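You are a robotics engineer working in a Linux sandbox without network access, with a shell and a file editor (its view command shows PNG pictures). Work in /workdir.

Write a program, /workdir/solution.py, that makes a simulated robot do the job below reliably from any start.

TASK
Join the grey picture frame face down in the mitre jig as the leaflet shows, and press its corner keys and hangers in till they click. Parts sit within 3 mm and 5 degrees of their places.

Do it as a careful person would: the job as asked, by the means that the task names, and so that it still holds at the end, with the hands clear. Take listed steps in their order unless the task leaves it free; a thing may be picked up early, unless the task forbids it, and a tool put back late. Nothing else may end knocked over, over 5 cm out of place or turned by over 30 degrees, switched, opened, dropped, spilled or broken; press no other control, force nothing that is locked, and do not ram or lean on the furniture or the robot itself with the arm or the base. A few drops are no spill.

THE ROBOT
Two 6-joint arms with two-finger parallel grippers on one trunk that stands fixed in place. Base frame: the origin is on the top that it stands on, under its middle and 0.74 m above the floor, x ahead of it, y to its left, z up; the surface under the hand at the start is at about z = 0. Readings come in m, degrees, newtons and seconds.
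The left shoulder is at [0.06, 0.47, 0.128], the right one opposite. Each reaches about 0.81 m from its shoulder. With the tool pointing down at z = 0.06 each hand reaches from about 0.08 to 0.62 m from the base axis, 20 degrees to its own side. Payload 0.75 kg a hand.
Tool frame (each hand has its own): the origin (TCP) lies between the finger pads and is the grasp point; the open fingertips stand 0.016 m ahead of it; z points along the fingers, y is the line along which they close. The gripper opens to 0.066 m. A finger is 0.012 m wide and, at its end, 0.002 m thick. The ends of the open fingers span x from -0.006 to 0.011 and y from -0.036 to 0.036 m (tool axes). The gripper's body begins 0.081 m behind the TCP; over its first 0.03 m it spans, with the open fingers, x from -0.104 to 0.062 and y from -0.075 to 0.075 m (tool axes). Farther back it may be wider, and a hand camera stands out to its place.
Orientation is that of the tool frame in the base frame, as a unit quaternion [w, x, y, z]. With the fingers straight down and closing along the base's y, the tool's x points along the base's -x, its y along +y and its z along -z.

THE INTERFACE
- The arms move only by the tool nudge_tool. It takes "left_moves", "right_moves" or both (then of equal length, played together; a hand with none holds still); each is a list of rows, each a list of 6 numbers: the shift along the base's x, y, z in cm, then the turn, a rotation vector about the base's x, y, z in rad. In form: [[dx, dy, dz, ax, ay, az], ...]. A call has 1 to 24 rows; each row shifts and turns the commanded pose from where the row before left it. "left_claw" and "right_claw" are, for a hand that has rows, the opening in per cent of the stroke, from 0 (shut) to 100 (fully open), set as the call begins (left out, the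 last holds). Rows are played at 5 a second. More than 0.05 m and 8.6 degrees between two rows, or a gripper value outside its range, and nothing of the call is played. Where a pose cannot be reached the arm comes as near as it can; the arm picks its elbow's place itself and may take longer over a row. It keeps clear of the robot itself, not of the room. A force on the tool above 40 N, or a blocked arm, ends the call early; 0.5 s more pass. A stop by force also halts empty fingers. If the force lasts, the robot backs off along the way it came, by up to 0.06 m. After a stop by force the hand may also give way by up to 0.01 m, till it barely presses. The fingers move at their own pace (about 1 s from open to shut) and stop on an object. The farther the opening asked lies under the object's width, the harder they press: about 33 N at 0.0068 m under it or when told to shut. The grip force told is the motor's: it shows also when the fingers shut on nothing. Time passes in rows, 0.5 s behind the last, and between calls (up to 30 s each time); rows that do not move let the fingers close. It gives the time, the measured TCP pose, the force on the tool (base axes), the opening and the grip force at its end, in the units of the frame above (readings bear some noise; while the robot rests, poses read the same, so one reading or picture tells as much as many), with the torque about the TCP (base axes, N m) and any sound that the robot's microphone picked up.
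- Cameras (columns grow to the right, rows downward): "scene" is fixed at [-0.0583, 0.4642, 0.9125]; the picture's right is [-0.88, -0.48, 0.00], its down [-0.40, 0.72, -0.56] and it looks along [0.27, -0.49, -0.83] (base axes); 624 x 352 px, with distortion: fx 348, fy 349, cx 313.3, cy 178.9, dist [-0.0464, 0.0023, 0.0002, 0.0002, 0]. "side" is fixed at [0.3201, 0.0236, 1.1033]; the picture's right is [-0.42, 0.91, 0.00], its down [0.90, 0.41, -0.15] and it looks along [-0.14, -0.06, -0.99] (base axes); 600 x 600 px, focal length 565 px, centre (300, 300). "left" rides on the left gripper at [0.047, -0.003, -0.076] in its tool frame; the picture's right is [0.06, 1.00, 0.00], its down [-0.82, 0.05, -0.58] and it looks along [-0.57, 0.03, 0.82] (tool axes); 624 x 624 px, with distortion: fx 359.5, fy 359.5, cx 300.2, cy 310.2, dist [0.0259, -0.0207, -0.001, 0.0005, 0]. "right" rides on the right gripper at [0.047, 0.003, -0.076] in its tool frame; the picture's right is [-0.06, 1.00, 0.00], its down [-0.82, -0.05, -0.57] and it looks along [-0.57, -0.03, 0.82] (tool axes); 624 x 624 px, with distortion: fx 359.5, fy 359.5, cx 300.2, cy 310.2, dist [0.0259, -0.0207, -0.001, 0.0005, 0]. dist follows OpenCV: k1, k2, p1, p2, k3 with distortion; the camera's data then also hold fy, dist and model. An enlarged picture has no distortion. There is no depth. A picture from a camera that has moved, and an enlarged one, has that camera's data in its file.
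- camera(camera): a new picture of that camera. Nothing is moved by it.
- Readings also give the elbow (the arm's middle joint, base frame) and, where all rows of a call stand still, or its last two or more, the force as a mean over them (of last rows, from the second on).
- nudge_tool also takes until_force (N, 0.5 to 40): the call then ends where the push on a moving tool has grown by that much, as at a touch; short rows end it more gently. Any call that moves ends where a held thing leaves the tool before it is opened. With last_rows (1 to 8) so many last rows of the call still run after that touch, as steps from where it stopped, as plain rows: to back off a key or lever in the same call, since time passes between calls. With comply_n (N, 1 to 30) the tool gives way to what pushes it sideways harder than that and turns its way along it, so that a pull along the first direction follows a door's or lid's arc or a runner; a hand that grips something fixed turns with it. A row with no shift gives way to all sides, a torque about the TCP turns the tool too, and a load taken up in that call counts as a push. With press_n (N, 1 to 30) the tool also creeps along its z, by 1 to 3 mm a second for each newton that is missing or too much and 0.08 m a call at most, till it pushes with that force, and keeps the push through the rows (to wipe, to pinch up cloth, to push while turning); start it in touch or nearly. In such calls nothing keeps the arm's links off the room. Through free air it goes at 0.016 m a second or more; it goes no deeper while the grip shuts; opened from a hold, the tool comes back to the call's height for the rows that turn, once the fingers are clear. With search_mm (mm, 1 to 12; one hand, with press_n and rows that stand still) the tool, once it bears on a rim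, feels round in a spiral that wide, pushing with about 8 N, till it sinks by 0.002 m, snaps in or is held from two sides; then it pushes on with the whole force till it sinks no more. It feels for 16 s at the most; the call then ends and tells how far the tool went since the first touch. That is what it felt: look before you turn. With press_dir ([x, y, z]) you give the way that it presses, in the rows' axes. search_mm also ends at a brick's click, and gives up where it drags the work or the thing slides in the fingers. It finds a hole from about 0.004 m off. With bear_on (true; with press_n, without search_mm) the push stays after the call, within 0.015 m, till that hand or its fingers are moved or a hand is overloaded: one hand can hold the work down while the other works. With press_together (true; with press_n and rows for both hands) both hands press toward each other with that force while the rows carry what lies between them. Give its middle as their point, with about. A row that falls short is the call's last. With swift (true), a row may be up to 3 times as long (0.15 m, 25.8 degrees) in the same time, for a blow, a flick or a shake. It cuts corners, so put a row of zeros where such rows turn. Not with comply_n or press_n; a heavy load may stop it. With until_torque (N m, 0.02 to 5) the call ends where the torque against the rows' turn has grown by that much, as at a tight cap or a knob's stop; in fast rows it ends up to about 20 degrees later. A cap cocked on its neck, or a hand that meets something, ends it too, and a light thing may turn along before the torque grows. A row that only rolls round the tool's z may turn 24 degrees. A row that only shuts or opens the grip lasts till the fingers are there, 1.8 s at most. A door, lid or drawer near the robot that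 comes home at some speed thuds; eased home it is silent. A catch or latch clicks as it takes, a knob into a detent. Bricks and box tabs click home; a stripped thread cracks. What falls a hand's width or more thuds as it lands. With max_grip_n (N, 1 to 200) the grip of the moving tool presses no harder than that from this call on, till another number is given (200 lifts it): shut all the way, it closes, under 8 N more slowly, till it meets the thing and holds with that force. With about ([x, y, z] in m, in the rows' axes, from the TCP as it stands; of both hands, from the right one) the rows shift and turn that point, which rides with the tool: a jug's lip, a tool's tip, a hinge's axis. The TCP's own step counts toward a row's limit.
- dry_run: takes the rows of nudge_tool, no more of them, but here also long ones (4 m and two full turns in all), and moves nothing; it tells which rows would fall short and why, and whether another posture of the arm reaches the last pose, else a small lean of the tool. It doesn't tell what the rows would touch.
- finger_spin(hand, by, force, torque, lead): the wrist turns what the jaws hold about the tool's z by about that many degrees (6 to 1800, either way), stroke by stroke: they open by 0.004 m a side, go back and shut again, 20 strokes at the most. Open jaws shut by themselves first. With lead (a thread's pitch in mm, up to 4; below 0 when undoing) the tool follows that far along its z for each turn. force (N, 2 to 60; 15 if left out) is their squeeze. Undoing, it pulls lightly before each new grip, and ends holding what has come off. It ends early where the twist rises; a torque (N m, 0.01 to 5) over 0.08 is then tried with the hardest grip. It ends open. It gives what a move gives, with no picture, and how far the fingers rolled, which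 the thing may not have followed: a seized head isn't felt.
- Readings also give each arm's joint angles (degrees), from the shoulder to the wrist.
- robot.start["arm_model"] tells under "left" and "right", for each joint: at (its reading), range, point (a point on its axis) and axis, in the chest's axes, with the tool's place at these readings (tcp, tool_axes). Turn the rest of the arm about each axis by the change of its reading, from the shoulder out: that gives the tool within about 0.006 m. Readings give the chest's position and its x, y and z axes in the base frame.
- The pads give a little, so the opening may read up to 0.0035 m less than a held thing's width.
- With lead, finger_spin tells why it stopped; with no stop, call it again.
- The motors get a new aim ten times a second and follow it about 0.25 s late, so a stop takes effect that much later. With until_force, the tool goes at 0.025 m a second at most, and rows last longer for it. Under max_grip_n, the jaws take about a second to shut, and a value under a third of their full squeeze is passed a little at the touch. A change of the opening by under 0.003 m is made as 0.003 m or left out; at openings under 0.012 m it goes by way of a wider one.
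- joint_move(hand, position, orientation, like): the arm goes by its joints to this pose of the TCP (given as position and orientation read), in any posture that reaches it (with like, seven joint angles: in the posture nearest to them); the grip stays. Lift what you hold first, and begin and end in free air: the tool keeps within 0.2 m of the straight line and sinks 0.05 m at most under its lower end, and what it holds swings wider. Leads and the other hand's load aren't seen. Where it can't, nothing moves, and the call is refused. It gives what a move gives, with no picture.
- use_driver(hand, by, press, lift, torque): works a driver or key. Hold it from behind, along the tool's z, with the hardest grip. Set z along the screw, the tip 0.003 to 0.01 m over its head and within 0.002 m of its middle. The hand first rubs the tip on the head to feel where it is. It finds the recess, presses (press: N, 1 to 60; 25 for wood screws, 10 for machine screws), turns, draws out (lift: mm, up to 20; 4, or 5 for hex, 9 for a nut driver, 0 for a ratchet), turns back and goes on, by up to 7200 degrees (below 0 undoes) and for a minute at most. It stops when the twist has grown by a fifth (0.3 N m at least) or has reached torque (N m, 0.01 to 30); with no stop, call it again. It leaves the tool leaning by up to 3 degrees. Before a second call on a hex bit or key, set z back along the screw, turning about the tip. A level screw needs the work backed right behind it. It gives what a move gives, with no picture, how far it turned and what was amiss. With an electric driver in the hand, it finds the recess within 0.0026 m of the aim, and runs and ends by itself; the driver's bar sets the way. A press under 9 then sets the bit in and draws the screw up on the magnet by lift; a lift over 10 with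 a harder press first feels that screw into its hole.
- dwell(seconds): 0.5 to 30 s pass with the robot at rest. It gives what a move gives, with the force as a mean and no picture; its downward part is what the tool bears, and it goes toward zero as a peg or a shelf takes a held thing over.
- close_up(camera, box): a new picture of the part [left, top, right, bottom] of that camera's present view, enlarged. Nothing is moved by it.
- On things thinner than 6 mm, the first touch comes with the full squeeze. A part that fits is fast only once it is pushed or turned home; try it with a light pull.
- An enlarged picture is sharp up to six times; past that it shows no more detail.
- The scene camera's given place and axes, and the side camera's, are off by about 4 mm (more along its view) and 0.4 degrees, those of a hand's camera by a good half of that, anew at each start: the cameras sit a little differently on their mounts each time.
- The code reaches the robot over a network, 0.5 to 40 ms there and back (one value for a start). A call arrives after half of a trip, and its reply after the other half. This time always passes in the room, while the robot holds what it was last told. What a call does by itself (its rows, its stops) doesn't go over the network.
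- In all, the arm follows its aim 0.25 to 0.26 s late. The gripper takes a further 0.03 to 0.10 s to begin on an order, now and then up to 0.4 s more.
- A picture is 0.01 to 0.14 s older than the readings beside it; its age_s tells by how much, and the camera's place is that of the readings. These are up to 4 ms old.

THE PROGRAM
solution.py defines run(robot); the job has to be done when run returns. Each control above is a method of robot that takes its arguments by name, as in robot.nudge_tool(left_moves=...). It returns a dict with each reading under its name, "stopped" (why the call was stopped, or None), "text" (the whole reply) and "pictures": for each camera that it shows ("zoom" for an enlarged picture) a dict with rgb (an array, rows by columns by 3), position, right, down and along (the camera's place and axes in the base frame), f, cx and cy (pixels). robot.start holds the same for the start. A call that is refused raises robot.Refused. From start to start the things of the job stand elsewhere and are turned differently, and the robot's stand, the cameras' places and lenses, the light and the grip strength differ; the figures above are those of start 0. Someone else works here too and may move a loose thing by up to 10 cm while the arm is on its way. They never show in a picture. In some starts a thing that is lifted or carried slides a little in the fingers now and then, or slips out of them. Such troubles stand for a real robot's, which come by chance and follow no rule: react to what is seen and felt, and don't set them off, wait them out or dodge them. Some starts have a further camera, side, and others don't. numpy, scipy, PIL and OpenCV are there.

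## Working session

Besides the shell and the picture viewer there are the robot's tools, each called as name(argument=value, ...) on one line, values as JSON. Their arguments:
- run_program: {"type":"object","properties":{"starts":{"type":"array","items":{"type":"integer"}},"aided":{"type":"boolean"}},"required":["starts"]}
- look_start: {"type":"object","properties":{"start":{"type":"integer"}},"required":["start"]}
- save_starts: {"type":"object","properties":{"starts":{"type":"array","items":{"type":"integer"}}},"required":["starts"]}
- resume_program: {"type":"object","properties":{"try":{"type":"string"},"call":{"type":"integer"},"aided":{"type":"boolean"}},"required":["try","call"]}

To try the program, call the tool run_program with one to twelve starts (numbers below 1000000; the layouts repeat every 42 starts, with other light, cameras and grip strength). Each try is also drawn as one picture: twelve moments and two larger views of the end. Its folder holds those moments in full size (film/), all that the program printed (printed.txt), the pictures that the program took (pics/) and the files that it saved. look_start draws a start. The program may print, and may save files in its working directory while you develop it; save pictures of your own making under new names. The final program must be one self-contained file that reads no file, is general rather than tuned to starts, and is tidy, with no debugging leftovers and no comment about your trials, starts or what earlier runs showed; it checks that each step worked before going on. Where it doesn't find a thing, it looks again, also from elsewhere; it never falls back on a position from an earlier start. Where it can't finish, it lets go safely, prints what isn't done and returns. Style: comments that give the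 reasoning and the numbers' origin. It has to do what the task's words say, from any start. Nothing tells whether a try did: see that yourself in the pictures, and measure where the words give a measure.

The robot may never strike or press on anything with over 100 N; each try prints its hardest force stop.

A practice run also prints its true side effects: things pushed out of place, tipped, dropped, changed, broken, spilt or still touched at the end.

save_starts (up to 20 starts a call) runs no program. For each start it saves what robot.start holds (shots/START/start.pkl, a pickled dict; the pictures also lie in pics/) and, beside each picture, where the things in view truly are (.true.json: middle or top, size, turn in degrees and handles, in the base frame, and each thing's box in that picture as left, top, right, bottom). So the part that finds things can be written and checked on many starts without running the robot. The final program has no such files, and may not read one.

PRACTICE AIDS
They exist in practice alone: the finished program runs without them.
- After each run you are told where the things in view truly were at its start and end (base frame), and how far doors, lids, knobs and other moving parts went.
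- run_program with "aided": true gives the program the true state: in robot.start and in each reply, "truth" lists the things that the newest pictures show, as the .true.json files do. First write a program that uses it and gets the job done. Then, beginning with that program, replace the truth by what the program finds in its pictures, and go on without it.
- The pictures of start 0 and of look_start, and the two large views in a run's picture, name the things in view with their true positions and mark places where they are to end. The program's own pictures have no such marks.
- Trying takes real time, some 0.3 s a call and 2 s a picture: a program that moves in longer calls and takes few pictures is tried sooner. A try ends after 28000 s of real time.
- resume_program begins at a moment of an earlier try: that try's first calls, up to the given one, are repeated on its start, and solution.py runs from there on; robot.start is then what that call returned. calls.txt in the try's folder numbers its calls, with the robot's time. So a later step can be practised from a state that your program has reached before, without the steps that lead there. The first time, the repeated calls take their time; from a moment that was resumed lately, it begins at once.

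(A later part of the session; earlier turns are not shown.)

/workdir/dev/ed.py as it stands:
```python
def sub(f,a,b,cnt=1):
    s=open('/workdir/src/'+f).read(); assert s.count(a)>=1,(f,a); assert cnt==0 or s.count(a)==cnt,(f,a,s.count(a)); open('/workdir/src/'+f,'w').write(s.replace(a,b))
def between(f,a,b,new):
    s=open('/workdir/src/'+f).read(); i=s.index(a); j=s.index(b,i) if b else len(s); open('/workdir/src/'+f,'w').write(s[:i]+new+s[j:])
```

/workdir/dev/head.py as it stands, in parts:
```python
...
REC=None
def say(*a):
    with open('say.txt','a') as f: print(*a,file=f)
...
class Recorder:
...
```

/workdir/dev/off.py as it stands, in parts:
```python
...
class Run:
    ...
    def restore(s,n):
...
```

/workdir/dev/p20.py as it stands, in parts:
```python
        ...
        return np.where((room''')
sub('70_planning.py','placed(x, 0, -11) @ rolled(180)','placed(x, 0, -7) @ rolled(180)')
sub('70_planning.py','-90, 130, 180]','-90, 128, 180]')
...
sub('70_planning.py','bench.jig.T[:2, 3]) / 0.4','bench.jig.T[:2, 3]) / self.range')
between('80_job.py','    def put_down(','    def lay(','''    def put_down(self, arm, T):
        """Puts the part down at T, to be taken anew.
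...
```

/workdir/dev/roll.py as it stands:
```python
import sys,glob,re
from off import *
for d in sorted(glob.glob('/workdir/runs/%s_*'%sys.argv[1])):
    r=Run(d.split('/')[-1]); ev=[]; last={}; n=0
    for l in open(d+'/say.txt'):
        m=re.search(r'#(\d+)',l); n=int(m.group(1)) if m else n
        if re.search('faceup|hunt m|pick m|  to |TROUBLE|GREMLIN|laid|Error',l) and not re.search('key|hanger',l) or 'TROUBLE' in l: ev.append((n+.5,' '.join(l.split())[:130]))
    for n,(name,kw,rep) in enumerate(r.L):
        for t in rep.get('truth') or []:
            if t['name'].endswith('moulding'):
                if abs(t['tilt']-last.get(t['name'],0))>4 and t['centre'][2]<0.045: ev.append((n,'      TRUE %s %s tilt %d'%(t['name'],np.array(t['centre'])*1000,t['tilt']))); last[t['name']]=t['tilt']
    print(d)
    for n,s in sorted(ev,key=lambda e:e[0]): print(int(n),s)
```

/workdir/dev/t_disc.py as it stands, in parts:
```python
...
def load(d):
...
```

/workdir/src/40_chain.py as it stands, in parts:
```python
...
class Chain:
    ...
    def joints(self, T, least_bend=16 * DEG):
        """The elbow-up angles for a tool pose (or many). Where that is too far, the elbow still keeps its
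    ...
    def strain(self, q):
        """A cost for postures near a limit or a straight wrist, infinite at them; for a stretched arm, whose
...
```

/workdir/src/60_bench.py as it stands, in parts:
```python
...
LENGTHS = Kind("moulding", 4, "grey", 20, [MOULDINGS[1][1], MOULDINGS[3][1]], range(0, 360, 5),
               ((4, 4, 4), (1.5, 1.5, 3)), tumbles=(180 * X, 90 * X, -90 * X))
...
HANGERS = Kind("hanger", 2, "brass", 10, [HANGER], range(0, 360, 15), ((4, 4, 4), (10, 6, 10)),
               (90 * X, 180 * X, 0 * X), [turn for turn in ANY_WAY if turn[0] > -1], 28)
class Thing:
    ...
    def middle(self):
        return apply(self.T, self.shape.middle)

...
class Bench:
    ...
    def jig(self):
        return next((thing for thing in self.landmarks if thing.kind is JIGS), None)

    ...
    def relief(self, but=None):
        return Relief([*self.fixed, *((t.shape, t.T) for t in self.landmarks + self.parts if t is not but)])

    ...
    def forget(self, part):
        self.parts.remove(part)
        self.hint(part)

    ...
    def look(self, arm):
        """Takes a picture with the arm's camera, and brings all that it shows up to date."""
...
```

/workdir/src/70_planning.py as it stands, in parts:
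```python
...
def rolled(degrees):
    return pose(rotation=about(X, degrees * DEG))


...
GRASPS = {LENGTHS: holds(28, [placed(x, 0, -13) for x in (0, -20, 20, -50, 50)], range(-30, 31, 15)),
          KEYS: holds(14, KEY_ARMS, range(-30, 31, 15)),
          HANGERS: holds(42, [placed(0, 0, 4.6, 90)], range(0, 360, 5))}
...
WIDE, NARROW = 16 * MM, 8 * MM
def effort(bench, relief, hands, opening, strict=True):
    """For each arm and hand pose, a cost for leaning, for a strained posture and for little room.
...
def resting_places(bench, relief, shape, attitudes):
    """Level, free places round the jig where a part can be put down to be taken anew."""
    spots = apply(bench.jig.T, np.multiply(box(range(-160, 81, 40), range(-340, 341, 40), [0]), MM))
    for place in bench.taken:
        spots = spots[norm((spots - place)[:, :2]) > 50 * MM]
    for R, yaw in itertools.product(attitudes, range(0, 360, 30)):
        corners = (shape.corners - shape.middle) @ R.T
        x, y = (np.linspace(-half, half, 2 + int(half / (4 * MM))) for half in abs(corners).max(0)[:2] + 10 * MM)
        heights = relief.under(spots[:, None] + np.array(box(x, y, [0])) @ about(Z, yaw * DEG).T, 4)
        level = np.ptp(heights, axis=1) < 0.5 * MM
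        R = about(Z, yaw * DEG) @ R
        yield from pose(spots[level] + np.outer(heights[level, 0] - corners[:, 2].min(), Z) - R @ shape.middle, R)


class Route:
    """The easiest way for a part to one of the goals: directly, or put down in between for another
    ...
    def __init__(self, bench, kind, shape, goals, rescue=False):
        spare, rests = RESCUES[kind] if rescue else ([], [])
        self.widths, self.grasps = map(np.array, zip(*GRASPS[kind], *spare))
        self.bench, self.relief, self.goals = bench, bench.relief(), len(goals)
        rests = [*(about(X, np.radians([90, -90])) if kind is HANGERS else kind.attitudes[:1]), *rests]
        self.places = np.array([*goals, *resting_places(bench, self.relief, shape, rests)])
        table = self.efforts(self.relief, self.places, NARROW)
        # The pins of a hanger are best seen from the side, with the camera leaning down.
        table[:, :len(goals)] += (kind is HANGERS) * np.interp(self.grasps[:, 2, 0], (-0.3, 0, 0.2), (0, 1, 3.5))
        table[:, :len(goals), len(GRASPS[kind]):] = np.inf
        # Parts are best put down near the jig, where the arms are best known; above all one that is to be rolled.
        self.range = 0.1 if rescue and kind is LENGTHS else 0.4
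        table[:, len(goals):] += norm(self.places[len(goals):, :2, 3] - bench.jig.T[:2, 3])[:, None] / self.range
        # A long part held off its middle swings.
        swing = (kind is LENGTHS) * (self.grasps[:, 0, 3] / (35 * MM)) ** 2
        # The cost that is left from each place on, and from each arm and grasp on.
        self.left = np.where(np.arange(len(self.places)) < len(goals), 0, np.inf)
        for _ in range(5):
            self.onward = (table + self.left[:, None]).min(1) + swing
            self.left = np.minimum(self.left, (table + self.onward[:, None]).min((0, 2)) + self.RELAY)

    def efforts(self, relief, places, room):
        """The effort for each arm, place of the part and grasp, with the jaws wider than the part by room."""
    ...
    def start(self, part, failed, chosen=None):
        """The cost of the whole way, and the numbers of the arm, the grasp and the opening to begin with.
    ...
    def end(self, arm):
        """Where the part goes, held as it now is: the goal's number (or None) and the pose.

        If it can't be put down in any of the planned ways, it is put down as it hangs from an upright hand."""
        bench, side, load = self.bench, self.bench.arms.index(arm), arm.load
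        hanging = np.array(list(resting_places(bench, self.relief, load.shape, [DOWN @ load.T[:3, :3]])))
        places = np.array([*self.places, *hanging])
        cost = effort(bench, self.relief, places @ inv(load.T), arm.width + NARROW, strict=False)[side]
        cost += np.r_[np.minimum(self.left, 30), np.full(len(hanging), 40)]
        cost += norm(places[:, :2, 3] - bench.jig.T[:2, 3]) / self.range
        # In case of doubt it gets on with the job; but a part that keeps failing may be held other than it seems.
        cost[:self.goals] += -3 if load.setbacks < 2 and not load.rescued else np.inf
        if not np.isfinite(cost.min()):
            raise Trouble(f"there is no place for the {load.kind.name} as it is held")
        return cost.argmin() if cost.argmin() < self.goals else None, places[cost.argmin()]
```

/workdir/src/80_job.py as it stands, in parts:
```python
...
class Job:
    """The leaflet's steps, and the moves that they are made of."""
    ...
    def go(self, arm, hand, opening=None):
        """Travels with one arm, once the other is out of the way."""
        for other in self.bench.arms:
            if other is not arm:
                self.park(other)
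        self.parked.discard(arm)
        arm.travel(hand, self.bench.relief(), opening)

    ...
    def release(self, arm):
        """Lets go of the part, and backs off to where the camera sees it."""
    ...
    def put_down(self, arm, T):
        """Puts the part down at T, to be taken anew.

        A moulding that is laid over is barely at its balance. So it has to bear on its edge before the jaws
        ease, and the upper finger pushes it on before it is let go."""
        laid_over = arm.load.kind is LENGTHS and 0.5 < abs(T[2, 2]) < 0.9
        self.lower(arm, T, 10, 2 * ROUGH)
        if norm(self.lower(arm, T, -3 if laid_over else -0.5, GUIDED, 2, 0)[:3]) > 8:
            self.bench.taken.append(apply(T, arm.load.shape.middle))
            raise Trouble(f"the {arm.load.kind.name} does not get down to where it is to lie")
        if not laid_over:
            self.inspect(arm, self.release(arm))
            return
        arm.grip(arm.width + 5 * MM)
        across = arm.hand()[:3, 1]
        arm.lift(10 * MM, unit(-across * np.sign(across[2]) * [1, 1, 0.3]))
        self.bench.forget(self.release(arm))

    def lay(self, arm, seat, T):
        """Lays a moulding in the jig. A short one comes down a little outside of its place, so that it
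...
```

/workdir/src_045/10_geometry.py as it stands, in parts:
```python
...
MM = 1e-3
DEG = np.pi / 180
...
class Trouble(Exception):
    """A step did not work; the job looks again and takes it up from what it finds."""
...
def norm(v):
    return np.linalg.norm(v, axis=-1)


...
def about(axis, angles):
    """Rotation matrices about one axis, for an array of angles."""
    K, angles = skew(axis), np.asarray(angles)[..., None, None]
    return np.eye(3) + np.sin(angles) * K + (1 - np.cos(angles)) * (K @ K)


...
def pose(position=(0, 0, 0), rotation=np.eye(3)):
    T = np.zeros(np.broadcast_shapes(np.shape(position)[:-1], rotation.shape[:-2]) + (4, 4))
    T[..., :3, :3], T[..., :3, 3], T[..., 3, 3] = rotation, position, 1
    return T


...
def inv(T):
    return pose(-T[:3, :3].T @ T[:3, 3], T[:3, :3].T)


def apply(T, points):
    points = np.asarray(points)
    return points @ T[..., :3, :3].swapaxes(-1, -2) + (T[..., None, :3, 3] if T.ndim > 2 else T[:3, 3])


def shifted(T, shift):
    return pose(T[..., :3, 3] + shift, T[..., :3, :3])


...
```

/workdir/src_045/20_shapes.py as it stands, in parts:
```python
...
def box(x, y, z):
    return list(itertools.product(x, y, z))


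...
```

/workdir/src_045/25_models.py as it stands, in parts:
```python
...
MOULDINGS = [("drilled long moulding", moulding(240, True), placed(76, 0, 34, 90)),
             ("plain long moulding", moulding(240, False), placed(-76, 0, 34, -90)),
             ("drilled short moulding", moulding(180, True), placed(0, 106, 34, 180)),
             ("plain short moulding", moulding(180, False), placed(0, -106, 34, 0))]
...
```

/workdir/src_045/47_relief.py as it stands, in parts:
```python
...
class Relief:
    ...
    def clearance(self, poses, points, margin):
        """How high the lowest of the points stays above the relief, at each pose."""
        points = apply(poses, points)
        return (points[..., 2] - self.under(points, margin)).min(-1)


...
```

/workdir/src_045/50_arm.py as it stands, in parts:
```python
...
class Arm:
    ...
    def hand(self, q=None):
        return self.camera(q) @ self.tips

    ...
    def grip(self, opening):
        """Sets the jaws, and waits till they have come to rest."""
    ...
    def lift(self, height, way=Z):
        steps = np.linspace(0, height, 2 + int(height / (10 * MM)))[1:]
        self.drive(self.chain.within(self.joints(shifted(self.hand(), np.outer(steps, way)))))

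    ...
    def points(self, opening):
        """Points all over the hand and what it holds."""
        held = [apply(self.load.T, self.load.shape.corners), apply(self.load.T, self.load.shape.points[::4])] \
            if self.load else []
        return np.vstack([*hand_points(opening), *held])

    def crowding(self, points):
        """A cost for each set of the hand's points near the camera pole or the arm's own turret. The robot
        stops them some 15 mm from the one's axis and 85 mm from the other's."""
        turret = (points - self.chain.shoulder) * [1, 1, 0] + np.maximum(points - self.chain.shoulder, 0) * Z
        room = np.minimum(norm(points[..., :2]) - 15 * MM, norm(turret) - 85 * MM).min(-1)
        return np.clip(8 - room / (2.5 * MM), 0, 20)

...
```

resume_program(try="049_start120", call=33, aided=true)

```text
start 120: the program ran to its end; ended at 587 s after 226 calls; force stops 0; side effects: none; picture: runs/051_start120/film.png
truly, at the start (base frame, m): plain long moulding middle [0.325, 0.244, 0.016], turned 1.0 degrees; plain short moulding middle [0.35, 0.364, 0.016], turned 167.0 degrees; drilled long moulding middle [0.213, 0.295, 0.016], turned 3.0 degrees; drilled short moulding middle [0.326, 0.184, 0.016], turned 1.0 degrees; corner key middle [0.362, -0.41, 0.012], turned -169.0 degrees; corner key middle [0.265, -0.309, 0.015], turned -1.0 degrees; corner key middle [0.296, -0.212, 0.012], turned 4.0 degrees; corner key middle [0.376, -0.347, 0.015], turned 134.0 degrees; bridge hanger middle [0.255, -0.393, 0.011], turned -19.0 degrees; bridge hanger middle [0.355, -0.27, 0.011], turned 56.0 degrees; mitre jig middle [0.29, -0.03, 0.014], turned -90.0 degrees; fittings board middle [0.31, -0.31, 0.009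], turned -90.0 degrees; joining leaflet middle [0.585, -0.055, 0.133], turned -90.0 degrees; moulding board middle [0.324, 0.274, 0.003], turned -89.0 degrees; lantern plinth middle [0.597, -0.491, 0.012], turned -88.0 degrees
truly, at the end (base frame, m): plain long moulding middle [0.325, 0.244, 0.016], turned 1.0 degrees; plain short moulding middle [0.35, 0.364, 0.016], turned 167.0 degrees; drilled long moulding middle [0.365, -0.029, 0.024], turned 90.0 degrees; drilled short moulding middle [0.326, 0.184, 0.016], turned 1.0 degrees; corner key middle [0.362, -0.41, 0.012], turned -169.0 degrees; corner key middle [0.265, -0.309, 0.015], turned -1.0 degrees; corner key middle [0.296, -0.212, 0.012], turned 4.0 degrees; corner key middle [0.376, -0.347, 0.015], turned 134.0 degrees; bridge hanger middle [0.255, -0.393, 0.011], turned -19.0 degrees; bridge hanger middle [0.355, -0.27, 0.011], turned 56.0 degrees; mitre jig middle [0.29, -0.03, 0.014], turned -90.0 degrees; joining leaflet middle [0.585, -0.055, 0.133], turned -90.0 degrees; fittings board middle [0.31, -0.31, 0.009], turned -90.0 degrees; moulding board middle [0.324, 0.274, 0.003], turned -89.0 degrees
Setback: the left arm was stopped in row 7 (left hand): the held thing left the tool; the commanded pose is now the measured one
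Setback: the moulding is not where it was
```

```bash
cd /workdir; cp dev/final_045.py solution.py; cd dev; python roll.py 051
```

```text
/workdir/runs/051_start120
0       TRUE drilled long moulding [232.0 304.0  16.0] tilt 180
18 hunt moulding [268.8 310.8 9.7] 4
18 faceup 0.79/0.80/1.00 [239.7 305.4 14.1] [-0.0 0.0 -1.0] 0.1212270596855339
21 pick moulding [239.7 305.4 14.1] cost 32.4 0 88 0
23 pick moulding [241.1 306.2 11.8] cost 31.4 0 88 0
30 to rest [133.5 -7.9 0.0] [ 127.3 -127.3 -0.0] hand z [-0.0 -0.0 -1.0] x -0.0
32       TRUE drilled long moulding [241.0 218.0  34.0] tilt 169
32 TROUBLE the left arm was stopped in row 7 (left hand): the held thing left the tool; the commanded pose is now the measured one
33 hunt moulding [200.0 450.0 0.0] 0
35 hunt moulding [380.0 450.0 0.0] 0
37 hunt moulding [380.0 300.0 0.0] 0
37 faceup 0.84/0.45/0.78 [244.3 215.8 20.0] [-0.0 -0.2 -1.0] 0.1212270596855339
39 hunt moulding [244.3 215.8 20.0] 1
39 faceup 0.78/0.70/0.58 [240.4 215.7 4.2] [ 0.0 0.0 -1.0] 0.1212270596855339
49 hunt moulding [240.4 215.7 4.2] 2
49 faceup 0.72/0.44/1.00 [245.6 220.9 40.8] [-0.0 0.0 -1.0] 0.1212270596855339
51 pick moulding [245.6 220.9 40.8] cost 35.1 0 88 0
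54 TROUBLE the moulding is not where it was
54 hunt moulding [245.6 220.9 40.8] 2
56 faceup 0.82/0.41/0.88 [212.1 220.5 19.4] [-0.1 -0.2 -1.0] 0.09162968951164245
62 hunt moulding [190.1 186.4 -11.8] 3
62 faceup 0.85/0.66/1.00 [246.1 221.9 30.2] [ 0.0 -0.2 -1.0] 0.1212270596855339
65 pick moulding [246.1 221.9 30.2] cost 35.9 0 89 0
67 pick moulding [241.8 220.4 32.6] cost 34.8 0 89 0
75 to rest [132.5 -7.2 0.0] [127.3 127.3 0.0] hand z [ 0.0 0.0 -1.0] x 0.0
77       TRUE drilled long moulding [130.0  -5.0  44.0] tilt 177
85 pick moulding [133.0 -5.8 7.1] cost 60.2 1 94 0
88 pick moulding [133.2 2.1 5.4] cost 59.2 1 94 0
96 to rest [132.0 -47.3 0.9] [-126.6 -127.1 -0.1] hand z [-0.0 -0.0 -1.0] x -0.0
105 pick moulding [132.2 -48.2 4.6] cost 32.4 0 89 0
109 pick moulding [131.5 -57.9 6.4] cost 31.5 0 89 0
118 to rest [134.4 232.6 0.0] [127.3 127.3 0.0] hand z [ 0.0 0.0 -1.0] x 0.0
127 pick moulding [135.3 234.2 7.2] cost 35.9 0 89 0
129 pick moulding [135.5 234.2 7.3] cost 34.9 0 89 0
137 to rest [131.7 -47.5 0.0] [127.3 127.3 0.0] hand z [ 0.0 0.0 -1.0] x 0.0
145 pick moulding [131.6 -45.2 7.1] cost 20.5 1 88 0
150 pick moulding [132.6 -37.0 5.4] cost 19.5 1 88 0
159 to rest [299.6 -49.0 25.0] [96.2 96.2 46.9] hand z [ 0.8 -0.0 -0.6] x 0.0
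164       TRUE drilled long moulding [286.0 -57.0  32.0] tilt 128
166       TRUE drilled long moulding [290.0 -58.0  31.0] tilt 140
168       TRUE drilled long moulding [283.0 -58.0  31.0] tilt 117
171       TRUE drilled long moulding [271.0 -57.0  28.0] tilt 90
171 hunt moulding [286.6 -49.4 30.6] 2
176 pick moulding [271.9 -56.4 26.3] cost 13.6 1 58 0
178 pick moulding [272.4 -55.4 26.7] cost 12.6 1 58 0
185 to rest [ 123.0 -207.7 24.0] [ 35.2 -35.2 -84.9] hand z [-0.7 0.0 -0.7] x 0.0
190       TRUE drilled long moulding [ 130.0 -208.0   28.0] tilt 46
193       TRUE drilled long moulding [ 133.0 -208.0   16.0] tilt 36
195       TRUE drilled long moulding [ 139.0 -208.0   15.0] tilt 25
196       TRUE drilled long moulding [ 141.0 -208.0   14.0] tilt 20
198       TRUE drilled long moulding [ 139.0 -208.0   10.0] tilt 0
198 hunt moulding [ 137.1 -208.7 11.1] 2
201 pick moulding [ 139.7 -206.7 10.0] cost 0.7 1 5 0
203 pick moulding [ 138.9 -206.7 11.6] cost -0.3 1 5 0
210 to drilled long moulding [367.7 -30.0 34.0] [ 0.0 0.0 89.5] hand z [-0.0 0.0 -1.0] x 0.0
222 laid [0.6 0.2 0.5]
```

```bash
cd /workdir/dev; cat > t9.py <<'EOF'
from off import *
import sys,time
r=Run(sys.argv[1]); n=min(k for k in r.snaps if k>=int(sys.argv[2])); b,arm=r.restore(n)
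for a in b.arms: a.tips=a.tips
_,shape,place=MOULDINGS[int(sys.argv[3])]
t=time.time(); R=Route(b,LENGTHS,shape,[b.jig.T@place],True); print('time',time.time()-t,len(R.places))
table=R.efforts(R.relief,R.places,NARROW)
roll=np.degrees(np.arctan2(R.places[:,2,1],R.places[:,2,2])).round(); mid=apply(R.places,shape.middle)/MM; yaw=np.degrees(np.arctan2(R.places[:,1,0],R.places[:,0,0]))
G=dict(back=slice(0,50),faces=slice(50,86),face=slice(86,104))
for ro,g in (128,'face'),(128,'faces'),(45,'faces'),(-45,'faces'),(45,'back'),(90,'faces'),(180,'face'):
    for s in 0,1:
        c=np.where(abs(roll)==180 if ro==180 else roll==ro,table[s][:,G[g]].min(1),np.inf); o=np.argsort(c+np.hypot(mid[:,0]-290,mid[:,1]+30)/1000*R.range**-1)[:4]
        print(ro,g,'arm',s,np.isfinite(c).sum(),' | '.join('%.1f left %.0f (%d,%d) yaw %d'%(c[i],R.left[i],*mid[i,:2],yaw[i]) for i in o if np.isfinite(c[i])))
print(np.degrees(b.arms[0].chain.limits).T)
EOF
python t9.py 051_start120 21 0
```

```text
time 0.7613353729248047 177Traceback (most recent call last):
  File "/workdir/dev/t9.py", line 12, in <module>
    c=np.where(abs(roll)==180 if ro==180 else roll==ro,table[s][:,G[g]].min(1),np.inf); o=np.argsort(c+np.hypot(mid[:,0]-290,mid[:,1]+30)/1000*R.range**-1)[:4]
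                                                                                                     ~^~~~~~~~~~~~~~~~~~~~~~~~~~~~~~~~~~~~~~~~~~~~~~~~~~~~
ValueError: operands could not be broadcast together with shapes (177,) (177,3) 
```

```bash
cd /workdir/dev; sed -i 's/mid=apply(R.places,shape.middle)\/MM/mid=apply(R.places,shape.middle[None])[:,0]\/MM/' t9.py; python t9.py 051_start120 21 0; sed -n '/^def apply/,/^def shifted/p' ../src/10_geometry.py
```

```text
time 0.6463587284088135 177
128 face arm 0 7 4.4 left 24 (133,111) yaw 90 | 4.4 left 23 (134,151) yaw 90 | 4.4 left 23 (134,191) yaw 90 | 4.4 left 24 (135,231) yaw 90
128 face arm 1 6 4.4 left 21 (132,-87) yaw 90 | 4.4 left 22 (131,-127) yaw 90 | 4.4 left 22 (131,-167) yaw 90 | 4.4 left 21 (130,-207) yaw 90
128 faces arm 0 18 1.7 left 21 (132,-7) yaw 90 | 1.7 left 21 (133,31) yaw 90 | 1.5 left 23 (133,71) yaw -90 | 1.8 left 21 (132,-47) yaw 90
128 faces arm 1 18 1.4 left 21 (132,-87) yaw -90 | 1.5 left 21 (132,-47) yaw 90 | 1.6 left 21 (132,-47) yaw -90 | 1.6 left 21 (132,-7) yaw 90
45 faces arm 0 15 2.1 left 24 (133,71) yaw 90 | 1.9 left 23 (133,111) yaw 90 | 1.9 left 19 (134,151) yaw 90 | 2.8 left 22 (132,-7) yaw -90
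45 faces arm 1 14 1.9 left 21 (132,-87) yaw 90 | 1.9 left 21 (131,-127) yaw 90 | 1.9 left 11 (131,-167) yaw 90 | 2.6 left 23 (132,-47) yaw 90
-45 faces arm 0 15 2.1 left 24 (133,71) yaw -90 | 1.9 left 22 (133,111) yaw -90 | 2.6 left 21 (132,-7) yaw 90 | 1.9 left 12 (134,151) yaw -90
-45 faces arm 1 14 1.9 left 21 (132,-87) yaw -90 | 1.9 left 21 (131,-127) yaw -90 | 1.8 left 13 (131,-167) yaw -90 | 2.5 left 9 (132,-47) yaw 90
45 back arm 0 14 2.0 left 17 (133,71) yaw -90 | 2.0 left 10 (133,111) yaw -90 | 2.4 left 19 (133,31) yaw -90 | 2.0 left 10 (134,151) yaw -90
45 back arm 1 12 2.0 left 14 (132,-47) yaw -90 | 2.0 left 9 (132,-87) yaw -90 | 2.0 left 8 (131,-127) yaw -90 | 2.0 left 9 (131,-167) yaw -90
90 faces arm 0 24 0.2 left 19 (132,-7) yaw 90 | 0.2 left 20 (132,-7) yaw -90 | 0.1 left 20 (133,31) yaw -90 | 0.1 left 19 (133,31) yaw 90
90 faces arm 1 20 0.1 left 19 (132,-47) yaw 90 | 0.1 left 20 (132,-47) yaw -90 | 0.2 left 20 (132,-7) yaw -90 | 0.2 left 19 (132,-7) yaw 90
180 face arm 0 24 0.2 left 34 (132,-7) yaw 90 | 0.2 left 33 (132,-7) yaw -90 | 0.2 left 34 (133,31) yaw 90 | 0.2 left 33 (133,31) yaw -90
180 face arm 1 20 0.1 left 33 (132,-47) yaw -90 | 0.1 left 34 (132,-47) yaw 90 | 0.2 left 34 (132,-7) yaw 90 | 0.2 left 33 (132,-7) yaw -90
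[[-175.0 -104.0    2.0 -175.0 -105.0 -175.0]
 [ 175.0   70.0  178.0  175.0  126.0  175.0]]
def apply(T, points):
    points = np.asarray(points)
    return points @ T[..., :3, :3].swapaxes(-1, -2) + (T[..., None, :3, 3] if T.ndim > 2 else T[:3, 3])


def shifted(T, shift):
```

```bash
cd /workdir/dev; cat > p21.py <<'EOF'
from ed import *
sub('70_planning.py','''        level = np.ptp(heights, axis=1) < 0.5 * MM
        R = about(Z, yaw * DEG) @ R
        yield from pose(spots[level] + np.outer(heights[level, 0] - corners[:, 2].min(), Z) - R @ shape.middle, R)
''','''        level, R = np.ptp(heights, axis=1) < 2 * MM, about(Z, yaw * DEG) @ R
        yield from pose(spots[level] + np.outer(heights[level].mean(1) - corners[:, 2].min(), Z) - R @ shape.middle, R)


def toppled(shape, places):
    """How a moulding lies once it is let go at these places: where it is laid over, it ends its quarter turn."""
    roll = np.arctan2(places[:, 2, 1], places[:, 2, 2])
    return places @ pose(shape.middle, about(X, np.fix(roll / (89 * DEG)) * 90 * DEG - roll)) @ pose(-shape.middle)
''')
between('70_planning.py','        table = self.efforts(self.relief, self.places, NARROW)','        # A long part held off','''        rolling = rescue and kind is LENGTHS
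        # The efforts to put the part down at each place, and to take it up again.
        table = self.efforts(self.relief, self.places, NARROW)
        taking = self.efforts(self.relief, toppled(shape, self.places), NARROW) if rolling else table
        # The pins of a hanger are best seen from the side, with the camera leaning down.
        table[:, :len(goals)] += (kind is HANGERS) * np.interp(self.grasps[:, 2, 0], (-0.3, 0, 0.2), (0, 1, 3.5))
        table[:, :len(goals), len(GRASPS[kind]):] = np.inf
        # Parts are best put down near the jig, where the arms are best known; above all one that is to be rolled.
        self.range = 0.1 if rolling else 0.4
        table[:, len(goals):] += norm(self.places[len(goals):, :2, 3] - bench.jig.T[:2, 3])[:, None] / self.range
''')
sub('70_planning.py','(table + self.onward[:, None]).min((0, 2))','(taking + self.onward[:, None]).min((0, 2))')
sub('70_planning.py','np.minimum(self.left, 30), np.full(len(hanging), 40)','np.minimum(self.left, 50), np.full(len(hanging), 60)')
EOF
python p21.py; python t9.py 051_start120 21 0 | cut -c1-150
cat > e_flip.py <<'EOF'
# practice only: drops mouldings from a rolled hand so that they land any way up; stops when all four are laid
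import zlib as _zlib
_run=run; _adv=Job.advance; _lay=Job.lay; _pick=Job.pick
class _Quit(Exception): pass
G=dict(left=2)
def _a(self,seats):
    if seats[0].kind is not LENGTHS or self.bench.looks>170: raise _Quit()
    _adv(self,seats)
def _p(self,part,route):
    arm=_pick(self,part,route); rng=G['rng']
    if arm and G['left'] and not part.rescued and arm.side=='left' and part.shape not in G.setdefault('done',[]) and rng.random()<0.7:
        G['left']-=1; G['done'].append(part.shape); best=None
        for _ in range(400):
            T=pose((rng.uniform(.2,.38),rng.uniform(.0,.36),rng.uniform(.115,.13)),about(Z,rng.uniform(0,6.28))@about(X,rng.choice([-1,1])*rng.uniform(95,125)*DEG))@pose(-part.shape.middle)
            H=T@inv(part.T); c=arm.strain(arm.joints(H))+arm.crowding(apply(H,arm.points(arm.opening)))
            gap=self.bench.relief().clearance(H,arm.points(arm.opening+10*MM),15)
            if c<2.5 and np.isfinite(c):
                H=shifted(H,Z*(12*MM-gap))
                if H[2,3]<0.2 and np.isfinite(arm.strain(arm.joints(H))): best=H; break
        if best is not None:
            self.go(arm,best); arm.grip(arm.width+25*MM); arm.grip(0)
            say('GREMLIN moulding #%d'%REC.n,arm.hand()[:3,3]/MM); raise Trouble('let go on purpose')
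    return arm
Job.advance=_a; Job.pick=_p
def run(robot):
    G['rng']=np.random.default_rng(_zlib.crc32(robot.start['pictures']['left']['rgb'].tobytes()))
    try: _run(Recorder(robot))
    except _Quit: pass
    except Exception: say(_tb.format_exc()); print(_tb.format_exc()[-600:])
EOF
cd ..; python build.py e_one
```

```text
time 1.3105943202972412 177
128 face arm 0 7 4.4 left 13 (133,111) yaw 90 | 4.4 left 13 (134,151) yaw 90 | 4.4 left 13 (134,191) yaw 90 | 4.4 left 13 (135,231) yaw 90
128 face arm 1 6 4.4 left 13 (132,-87) yaw 90 | 4.4 left 13 (131,-127) yaw 90 | 4.4 left 13 (131,-167) yaw 90 | 4.4 left 13 (130,-207) yaw 90
128 faces arm 0 18 1.7 left 13 (132,-7) yaw 90 | 1.7 left 13 (133,31) yaw 90 | 1.5 left 13 (133,71) yaw -90 | 1.8 left 13 (132,-47) yaw 90
128 faces arm 1 18 1.4 left 13 (132,-87) yaw -90 | 1.5 left 13 (132,-47) yaw 90 | 1.6 left 12 (132,-47) yaw -90 | 1.6 left 13 (132,-7) yaw 90
45 faces arm 0 15 2.1 left 5 (133,71) yaw 90 | 1.9 left 5 (133,111) yaw 90 | 1.9 left 5 (134,151) yaw 90 | 2.8 left 5 (132,-7) yaw -90
45 faces arm 1 14 1.9 left 5 (132,-87) yaw 90 | 1.9 left 5 (131,-127) yaw 90 | 1.9 left 5 (131,-167) yaw 90 | 2.6 left 5 (132,-47) yaw 90
-45 faces arm 0 15 2.1 left 5 (133,71) yaw -90 | 1.9 left 5 (133,111) yaw -90 | 2.6 left 5 (132,-7) yaw 90 | 1.9 left 5 (134,151) yaw -90
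-45 faces arm 1 14 1.9 left 5 (132,-87) yaw -90 | 1.9 left 5 (131,-127) yaw -90 | 1.8 left 5 (131,-167) yaw -90 | 2.5 left 5 (132,-47) yaw 90
45 back arm 0 14 2.0 left 5 (133,71) yaw -90 | 2.0 left 5 (133,111) yaw -90 | 2.4 left 5 (133,31) yaw -90 | 2.0 left 5 (134,151) yaw -90
45 back arm 1 12 2.0 left 5 (132,-47) yaw -90 | 2.0 left 5 (132,-87) yaw -90 | 2.0 left 5 (131,-127) yaw -90 | 2.0 left 5 (131,-167) yaw -90
90 faces arm 0 24 0.2 left 13 (132,-7) yaw 90 | 0.2 left 13 (132,-7) yaw -90 | 0.1 left 13 (133,31) yaw -90 | 0.1 left 13 (133,31) yaw 90
90 faces arm 1 20 0.1 left 13 (132,-47) yaw 90 | 0.1 left 12 (132,-47) yaw -90 | 0.2 left 13 (132,-7) yaw -90 | 0.2 left 13 (132,-7) yaw 90
180 face arm 0 24 0.2 left 23 (132,-7) yaw 90 | 0.2 left 23 (132,-7) yaw -90 | 0.2 left 24 (133,31) yaw 90 | 0.2 left 23 (133,31) yaw -90
180 face arm 1 20 0.1 left 23 (132,-47) yaw -90 | 0.1 left 23 (132,-47) yaw 90 | 0.2 left 23 (132,-7) yaw 90 | 0.2 left 23 (132,-7) yaw -90
[[-175.0 -104.0    2.0 -175.0 -105.0 -175.0]
 [ 175.0   70.0  178.0  175.0  126.0  175.0]]
2198 lines
```

resume_program(try="049_start120", call=33, aided=true)

```text
start 120: the program ran to its end; ended at 572 s after 231 calls; force stops 0; side effects: none; picture: runs/052_start120/film.png
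truly, at the start (base frame, m): plain long moulding middle [0.325, 0.244, 0.016], turned 1.0 degrees; plain short moulding middle [0.35, 0.364, 0.016], turned 167.0 degrees; drilled long moulding middle [0.213, 0.295, 0.016], turned 3.0 degrees; drilled short moulding middle [0.326, 0.184, 0.016], turned 1.0 degrees; corner key middle [0.362, -0.41, 0.012], turned -169.0 degrees; corner key middle [0.265, -0.309, 0.015], turned -1.0 degrees; corner key middle [0.296, -0.212, 0.012], turned 4.0 degrees; corner key middle [0.376, -0.347, 0.015], turned 134.0 degrees; bridge hanger middle [0.255, -0.393, 0.011], turned -19.0 degrees; bridge hanger middle [0.355, -0.27, 0.011], turned 56.0 degrees; mitre jig middle [0.29, -0.03, 0.014], turned -90.0 degrees; fittings board middle [0.31, -0.31, 0.009], turned -90.0 degrees; joining leaflet middle [0.585, -0.055, 0.133], turned -90.0 degrees; moulding board middle [0.324, 0.274, 0.003], turned -89.0 degrees; lantern plinth middle [0.597, -0.491, 0.012], turned -88.0 degrees
truly, at the end (base frame, m): plain long moulding middle [0.325, 0.244, 0.016], turned 1.0 degrees; plain short moulding middle [0.35, 0.364, 0.016], turned 167.0 degrees; drilled long moulding middle [0.366, -0.029, 0.024], turned 90.0 degrees; drilled short moulding middle [0.326, 0.184, 0.016], turned 1.0 degrees; corner key middle [0.362, -0.41, 0.012], turned -169.0 degrees; corner key middle [0.265, -0.309, 0.015], turned -1.0 degrees; corner key middle [0.296, -0.212, 0.012], turned 4.0 degrees; corner key middle [0.376, -0.347, 0.015], turned 134.0 degrees; bridge hanger middle [0.255, -0.393, 0.011], turned -19.0 degrees; bridge hanger middle [0.355, -0.27, 0.011], turned 56.0 degrees; mitre jig middle [0.29, -0.03, 0.014], turned -90.0 degrees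; joining leaflet middle [0.585, -0.055, 0.133], turned -90.0 degrees; fittings board middle [0.31, -0.31, 0.009], turned -90.0 degrees; moulding board middle [0.324, 0.274, 0.003], turned -89.0 degrees
Setback: the left arm was stopped in row 24 (left hand): the arm was blocked; the commanded pose is now the measured one
```

```bash
cd /workdir; cp dev/final_045.py solution.py; cd dev; python roll.py 052
```

```text
/workdir/runs/052_start120
0       TRUE drilled long moulding [232.0 304.0  16.0] tilt 180
18 hunt moulding [238.8 315.7 4.5] 4
21 faceup 0.78/0.47/0.65 [237.5 304.1 10.4] [ 0.0 -0.0 -1.0] 0.1212270596855339
23 faceup 0.75/0.51/0.64 [248.8 315.9 8.9] [ 0.0 0.0 -1.0] 0.1212270596855339
27 hunt moulding [239.3 305.0 14.9] 4
27 faceup 0.87/0.77/1.00 [239.4 306.4 14.1] [ 0.0 -0.0 -1.0] 0.1212270596855339
31 pick moulding [239.4 306.4 14.1] cost 19.9 0 88 0
34 pick moulding [241.4 306.9 12.1] cost 18.9 0 88 0
42 to rest [133.4 -7.1 0.0] [ 127.3 -127.3 -0.0] hand z [-0.0 -0.0 -1.0] x -0.0
51 pick moulding [134.9 -5.0 7.1] cost 60.2 1 101 0
54 pick moulding [134.2 1.8 6.2] cost 59.2 1 101 0
62 to rest [132.1 -47.4 1.7] [-126.5 127.0 0.7] hand z [-0.0 -0.0 -1.0] x -0.0
71 pick moulding [132.3 -48.6 5.1] cost 22.2 0 88 0
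75 pick moulding [131.4 -58.0 6.3] cost 21.3 0 88 0
82 to rest [135.0 232.4 0.0] [ 127.3 -127.3 -0.0] hand z [-0.0 0.0 -1.0] x 0.0
90 pick moulding [136.7 235.0 6.4] cost 16.7 0 88 0
92 pick moulding [136.5 233.9 6.7] cost 15.7 0 88 0
99 to rest [299.2 -9.2 25.0] [96.2 96.2 46.9] hand z [ 0.8 -0.0 -0.6] x -0.0
103       TRUE drilled long moulding [288.0 -13.0  43.0] tilt 128
106       TRUE drilled long moulding [287.0 -13.0  31.0] tilt 123
108       TRUE drilled long moulding [285.0 -13.0  31.0] tilt 116
111       TRUE drilled long moulding [275.0 -13.0  28.0] tilt 90
111 hunt moulding [286.7 -8.8 30.6] 1
111 faceup 0.78/0.89/0.58 [305.5 -12.4 19.2] [ 0.0 -0.0 -1.0] 0.1212270596855339
115 faceup 0.91/0.11/0.50 [302.7 -8.2 5.7] [ 0.0 0.0 -1.0] 0.1212270596855339
117 faceup 0.85/0.69/0.48 [308.4 -14.8 19.0] [-0.0 -0.0 -1.0] 0.1212270596855339
121 hunt moulding [305.5 -12.4 19.2] 3
123 faceup 0.82/0.52/0.88 [306.7 -12.7 21.1] [ 0.0 -0.0 -1.0] 0.1212270596855339
126 pick moulding [306.7 -12.7 21.1] cost 19.6 1 88 0
128 pick moulding [305.1 -9.2 20.2] cost 18.6 1 88 0
133       TRUE drilled long moulding [303.0 -12.0  24.0] tilt 180
136 to rest [131.4 -48.0 0.0] [127.3 127.3 0.0] hand z [ 0.0 0.0 -1.0] x -0.0
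145 pick moulding [131.7 -49.0 5.2] cost 22.2 0 89 0
150 pick moulding [131.1 -57.2 6.8] cost 21.3 0 89 0
157 to rest [142.5 231.8 11.0] [96.2 96.2 46.9] hand z [ 0.8 0.0 -0.6] x 0.0
161       TRUE drilled long moulding [124.0 235.0  30.0] tilt 128
165       TRUE drilled long moulding [119.0 232.0  17.0] tilt 118
168       TRUE drilled long moulding [106.0 232.0  14.0] tilt 90
168 hunt moulding [129.6 231.5 15.3] 1
174 faceup 0.72/0.49/0.94 [112.7 234.7 13.8] [-0.0 1.0 0.0] 0.1212270596855339
177 pick moulding [112.7 234.7 13.8] cost 9.9 0 71 0
179 pick moulding [111.8 231.6 12.6] cost 8.9 0 71 0
186 to rest [125.2 -48.6 24.0] [ 35.2 -35.2 -84.9] hand z [-0.7 0.0 -0.7] x -0.0
188 TROUBLE the left arm was stopped in row 24 (left hand): the arm was blocked; the commanded pose is now the measured one
188 to rest [298.5 -50.9 38.0] [35.2 35.2 84.9] hand z [ 0.7 -0.0 -0.7] x -0.0
193       TRUE drilled long moulding [289.0 -47.0  42.0] tilt 46
196       TRUE drilled long moulding [287.0 -48.0  30.0] tilt 30
199       TRUE drilled long moulding [278.0 -48.0  28.0] tilt 20
201       TRUE drilled long moulding [274.0 -48.0  24.0] tilt 0
201 hunt moulding [283.1 -50.1 27.2] 1
205 pick moulding [276.3 -48.0 23.5] cost 0.7 1 4 0
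208 pick moulding [276.3 -48.4 23.9] cost -0.3 1 4 0
215 to drilled long moulding [367.8 -31.6 34.0] [ 0.0 0.0 89.3] hand z [ 0.0 -0.0 -1.0] x 0.0
227 laid [0.6 0.1 0.7]
```

```bash
cd /workdir/dev; cat > p22.py <<'EOF'
from ed import *
sub('70_planning.py','''    spots = apply(bench.jig.T, np.multiply(box(range(-160, 81, 40), range(-340, 341, 40), [0]), MM))
''','''    spots = apply(bench.jig.T, np.multiply([(0, 0, 0), *box(range(-160, 81, 40), range(-340, 341, 40), [0])], MM))
''')
sub('80_job.py','''        self.bench.forget(self.release(arm))
''','''        self.bench.forget(self.release(arm))
        arm.lift(40 * MM)  # well clear of it, whichever way it has come to lie
''')
EOF
python p22.py; cat > t10.py <<'EOF'
from off import *
import sys
for name,ns in (('052_start120',(40,60,80,97,134,155)),):
  r=Run(name)
  for n0 in ns:
    n=min(k for k in r.snaps if k>=n0 and r.snaps[k]['load']); b,arm=r.restore(n); b.look(arm); arm.width=27.3*MM; arm.load.rescued=True
    shape=arm.load.shape; R=Route(b,LENGTHS,shape,[b.jig.T@MOULDINGS[0][2]],True)
    roll=np.degrees(np.arctan2(R.places[:,2,1],R.places[:,2,2])).round(); mid=apply(R.places,shape.middle[None])[:,0]/MM
    c=effort(b,R.relief,R.places@inv(arm.load.T),arm.width+NARROW,strict=False)[b.arms.index(arm)]
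    i=np.flatnonzero((roll==128)&np.isfinite(c)); i=i[np.argsort(c[i])][:3]
    H=inv(arm.load.T); T=R.end(arm)[1]
    print(n,arm.side,'grasp',H[:3,3]/MM,'z',H[:3,2],'| 128:',' '.join('%.1f+%.0f (%d,%d,%d)'%(c[k],R.left[k],*mid[k]) for k in i),'-> roll %.0f'%np.degrees(np.arctan2(T[2,1],T[2,2])),apply(T,shape.middle)/MM,'jig z %.1f'%(b.jig.T[2,3]/MM))
  for n in (51,71,90,145):
    n=min(k for k in r.snaps if k>=n); b,arm=r.restore(n); p=[p for p in b.parts if p.shape is MOULDINGS[0][1]][0]
    R=Route(b,LENGTHS,p.shape,[b.jig.T@MOULDINGS[0][2]],True); print(n,R.start(p,[]),len(R.places))
EOF
python t10.py; python s.py 052_start120 186 189 settle,truth | cut -c1-200; python - <<'EOF'
from off import *
r=Run('052_start120')
for n in (186,187,188): print(n,r.L[n][0],r.L[n][2]['text'][:420].replace('\n',' '),[ (t['centre'],t['yaw'],t['tilt']) for t in r.L[n][2]['truth'] if t['name']=='drilled long moulding'])
EOF
```

```text
42 left grasp [-1.3  0.2 -4.7] z [0.0 0.0 1.0] | 128: 13.8+11 (134,152,17) 13.8+11 (135,192,17) 13.8+11 (134,112,17) -> roll 180 [293.0 -28.6  24.0] jig z 0.0
62 right grasp [20.2  0.1 -5.2] z [0.0 0.0 1.0] | 128: 11.0+11 (130,-167,17) 11.0+11 (131,-127,17) 11.0+11 (130,-207,17) -> roll 180 [292.3 -29.2  24.0] jig z 0.0
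82 left grasp [-0.6  0.2 -4.4] z [-0.0  0.0  1.0] | 128: 14.0+11 (134,152,17) 14.0+11 (134,192,17) 14.0+11 (133,112,17) -> roll 180 [292.4 -29.3  24.0] jig z 0.0
99 left grasp [-0.2  0.2 -5.8] z [-0.0  0.0  1.0] | 128: 7.2+11 (133,150,17) 7.2+11 (133,190,17) 7.3+11 (132,110,17) -> roll 128 [290.8 -11.5  31.2] jig z 0.0
136 right grasp [-0.8 -0.0 -4.3] z [0.0 0.0 1.0] | 128: 16.3+11 (129,-168,17) 16.3+11 (129,-208,17) 16.3+11 (291,-30,31) -> roll 180 [291.5 -30.1  24.0] jig z 0.0
157 left grasp [ 0.3 -0.1 -7.2] z [0.0 0.0 1.0] | 128: 3.4+11 (133,191,17) 3.4+11 (134,231,17) 3.6+11 (291,-29,31) -> roll 128 [291.3 -30.0  31.2] jig z 0.0
51 (np.float64(15.750211090436917), (np.int64(1), np.int64(89), np.int64(0))) 19
71 (np.float64(15.724470002583356), (np.int64(1), np.int64(89), np.int64(0))) 33
90 (np.float64(16.36799642484923), (np.int64(0), np.int64(88), np.int64(0))) 103
145 (np.float64(15.605012559966319), (np.int64(1), np.int64(88), np.int64(0))) 33
      truth LOAD drilled long moulding [106.0 233.0 38.0] 91.0 90 err [3.5 -0.2 0.4] dyaw -0.5 tilt 89.1
  to rest [125.2 -48.6 24.0] [35.2 -35.2 -84.9] hand z [-0.7 0.0 -0.7] x -0.0
      #188 {} stopped in row 24 (left hand): the arm was blocked; the commanded pose is now the measured one
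TROUBLE the left arm was stopped in row 24 (left hand): the arm was blocked; the commanded pose is now the measured one
== stage #188 t=502 wall 434 294MB ['drilled long moulding']
  to rest [298.5 -50.9 38.0] [35.2 35.2 84.9] hand z [0.7 -0.0 -0.7] x -0.0
186 camera taken [([0.106, 0.233, 0.038], 91.0, 90)]
187 nudge_tool time_s: 497.0 left_position: [0.1073, 0.2136, 0.065] left_orientation: [-0.018, 0.698, 0.716, -0.013] left_contact_force: [2.2, -0.2, -10.2] left_mean force: [1.26, -1.12, -10.02] left_ft_torque: [-0.3, -0.1, -0.05] left_opening: 0.0191 left_finger_force: 28.8 left_joint angles: [77.7, -8.2, 0.0, 132.5, 2.8, 56.8, -12.4] left_elbow: [0.0629, 0.4539, 0.4327] right_position: [0.2704, -0.4973, 0.2189] right_orientation: [([0.106, 0.233, 0.048], 91.0, 90)]
188 nudge_tool time_s: 502.4 left_position: [0.1212, 0.0388, 0.1315] left_orientation: [-0.279, -0.253, 0.918, 0.121] left_contact_force: [5.8, -11.4, -1.0] left_ft_torque: [-0.45, -0.05, -0.37] left_opening: 0.0302 left_finger_force: 28.3 left_joint angles: [68.6, 27.1, 0.0, 77.1, 30.4, 94.3, 96.7] left_elbow: [0.129, 0.293, 0.3679] right_position: [0.2704, -0.4973, 0.219] right_orientation: [0.016, 0.041, 0.999, -0.001] right_con [([0.084, 0.031, 0.121], -176.0, 85)]
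```

```bash
cd /workdir; ls; ls dev; wc -l src/*; cmp solution.py dev/final_045.py && echo same; cat build.py
```

```text
build.py
dev
pics
runs
shots
solution.py
src
src_022
src_025
src_028
src_030
src_032
src_035
src_037
src_044
src_045
src_old
start0
__pycache__
dbg.py
e_flip.py
e_grem.py
e_job.py
e_key.py
e_noise.py
e_noise2.py
e_noise3.py
e_noise4.py
e_one.py
e_quit.py
e_resume.py
e_settle.py
e_survey.py
ed.py
final_035.py
final_044.py
final_045.py
head.py
hm.pkl
jigviews.pkl
k.txt
keys.pkl
kin.pkl
lib0.py
log.py
m.png
m2.png
m3.png
mont.py
off.py
p1.py
p10.py
p11.py
p12.py
p13.py
p14.py
p15.py
p16.py
p17.py
p18.py
p19.py
p2.py
p20.py
p21.py
p22.py
p3.py
p4.py
p5.py
p6.py
p7.py
p8.py
p9.py
plan.txt
plot.py
rect.py
replay.py
roll.py
s.py
s1.png
s2.png
sheet.py
show.py
slip2.py
slips.py
sol022.py
stat.pkl
sum.py
t1.py
t10.py
t2.py
t3.py
t4.py
t5.py
t6.py
t7.py
t8.py
t9.py
t_aim.py
t_band.py
t_bias.py
t_cal.py
t_cal2.py
t_col.py
t_crop.py
t_disc.py
t_fin.py
t_fin2.py
t_fin3.py
t_fin4.py
t_fin5.py
t_fr.py
t_fr2.py
t_hm.py
t_id.py
t_id2.py
t_id3.py
t_id4.py
t_jig.py
t_jig2.py
t_jig3.py
t_k4.py
t_kf.py
t_kf2.py
t_kin.py
t_kin2.py
t_kin3.py
t_lead.py
t_lead2.py
t_lm.py
t_load.py
t_load2.py
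t_look.py
t_obs.py
t_own.py
t_parts.py
t_parts2.py
t_plan.py
t_reach.py
t_rest.py
t_settle.py
t_stat.py
t_track.py
t_z.py
tab.py
tune.py
v.py
x_search.py
   104 src/10_geometry.py
   104 src/20_shapes.py
    84 src/25_models.py
   201 src/30_vision.py
    71 src/40_chain.py
    90 src/45_calibration.py
    49 src/47_relief.py
   260 src/50_arm.py
   122 src/55_search.py
   377 src/60_bench.py
   156 src/70_planning.py
   514 src/80_job.py
  2132 total
same
import sys,glob,re
src=''.join(open(f).read() for f in sorted(glob.glob('/workdir/src/*.py')))
if len(sys.argv)>1:
    src+='\n\n'+open('/workdir/dev/head.py').read()+open('/workdir/dev/'+sys.argv[1]+'.py').read()
else:
    src=''.join(l for l in src.splitlines(True) if not l.rstrip().endswith('#DBG'))
compile(src,'solution.py','exec'); open('/workdir/solution.py','w').write(src); print(len(src.splitlines()),'lines')
```

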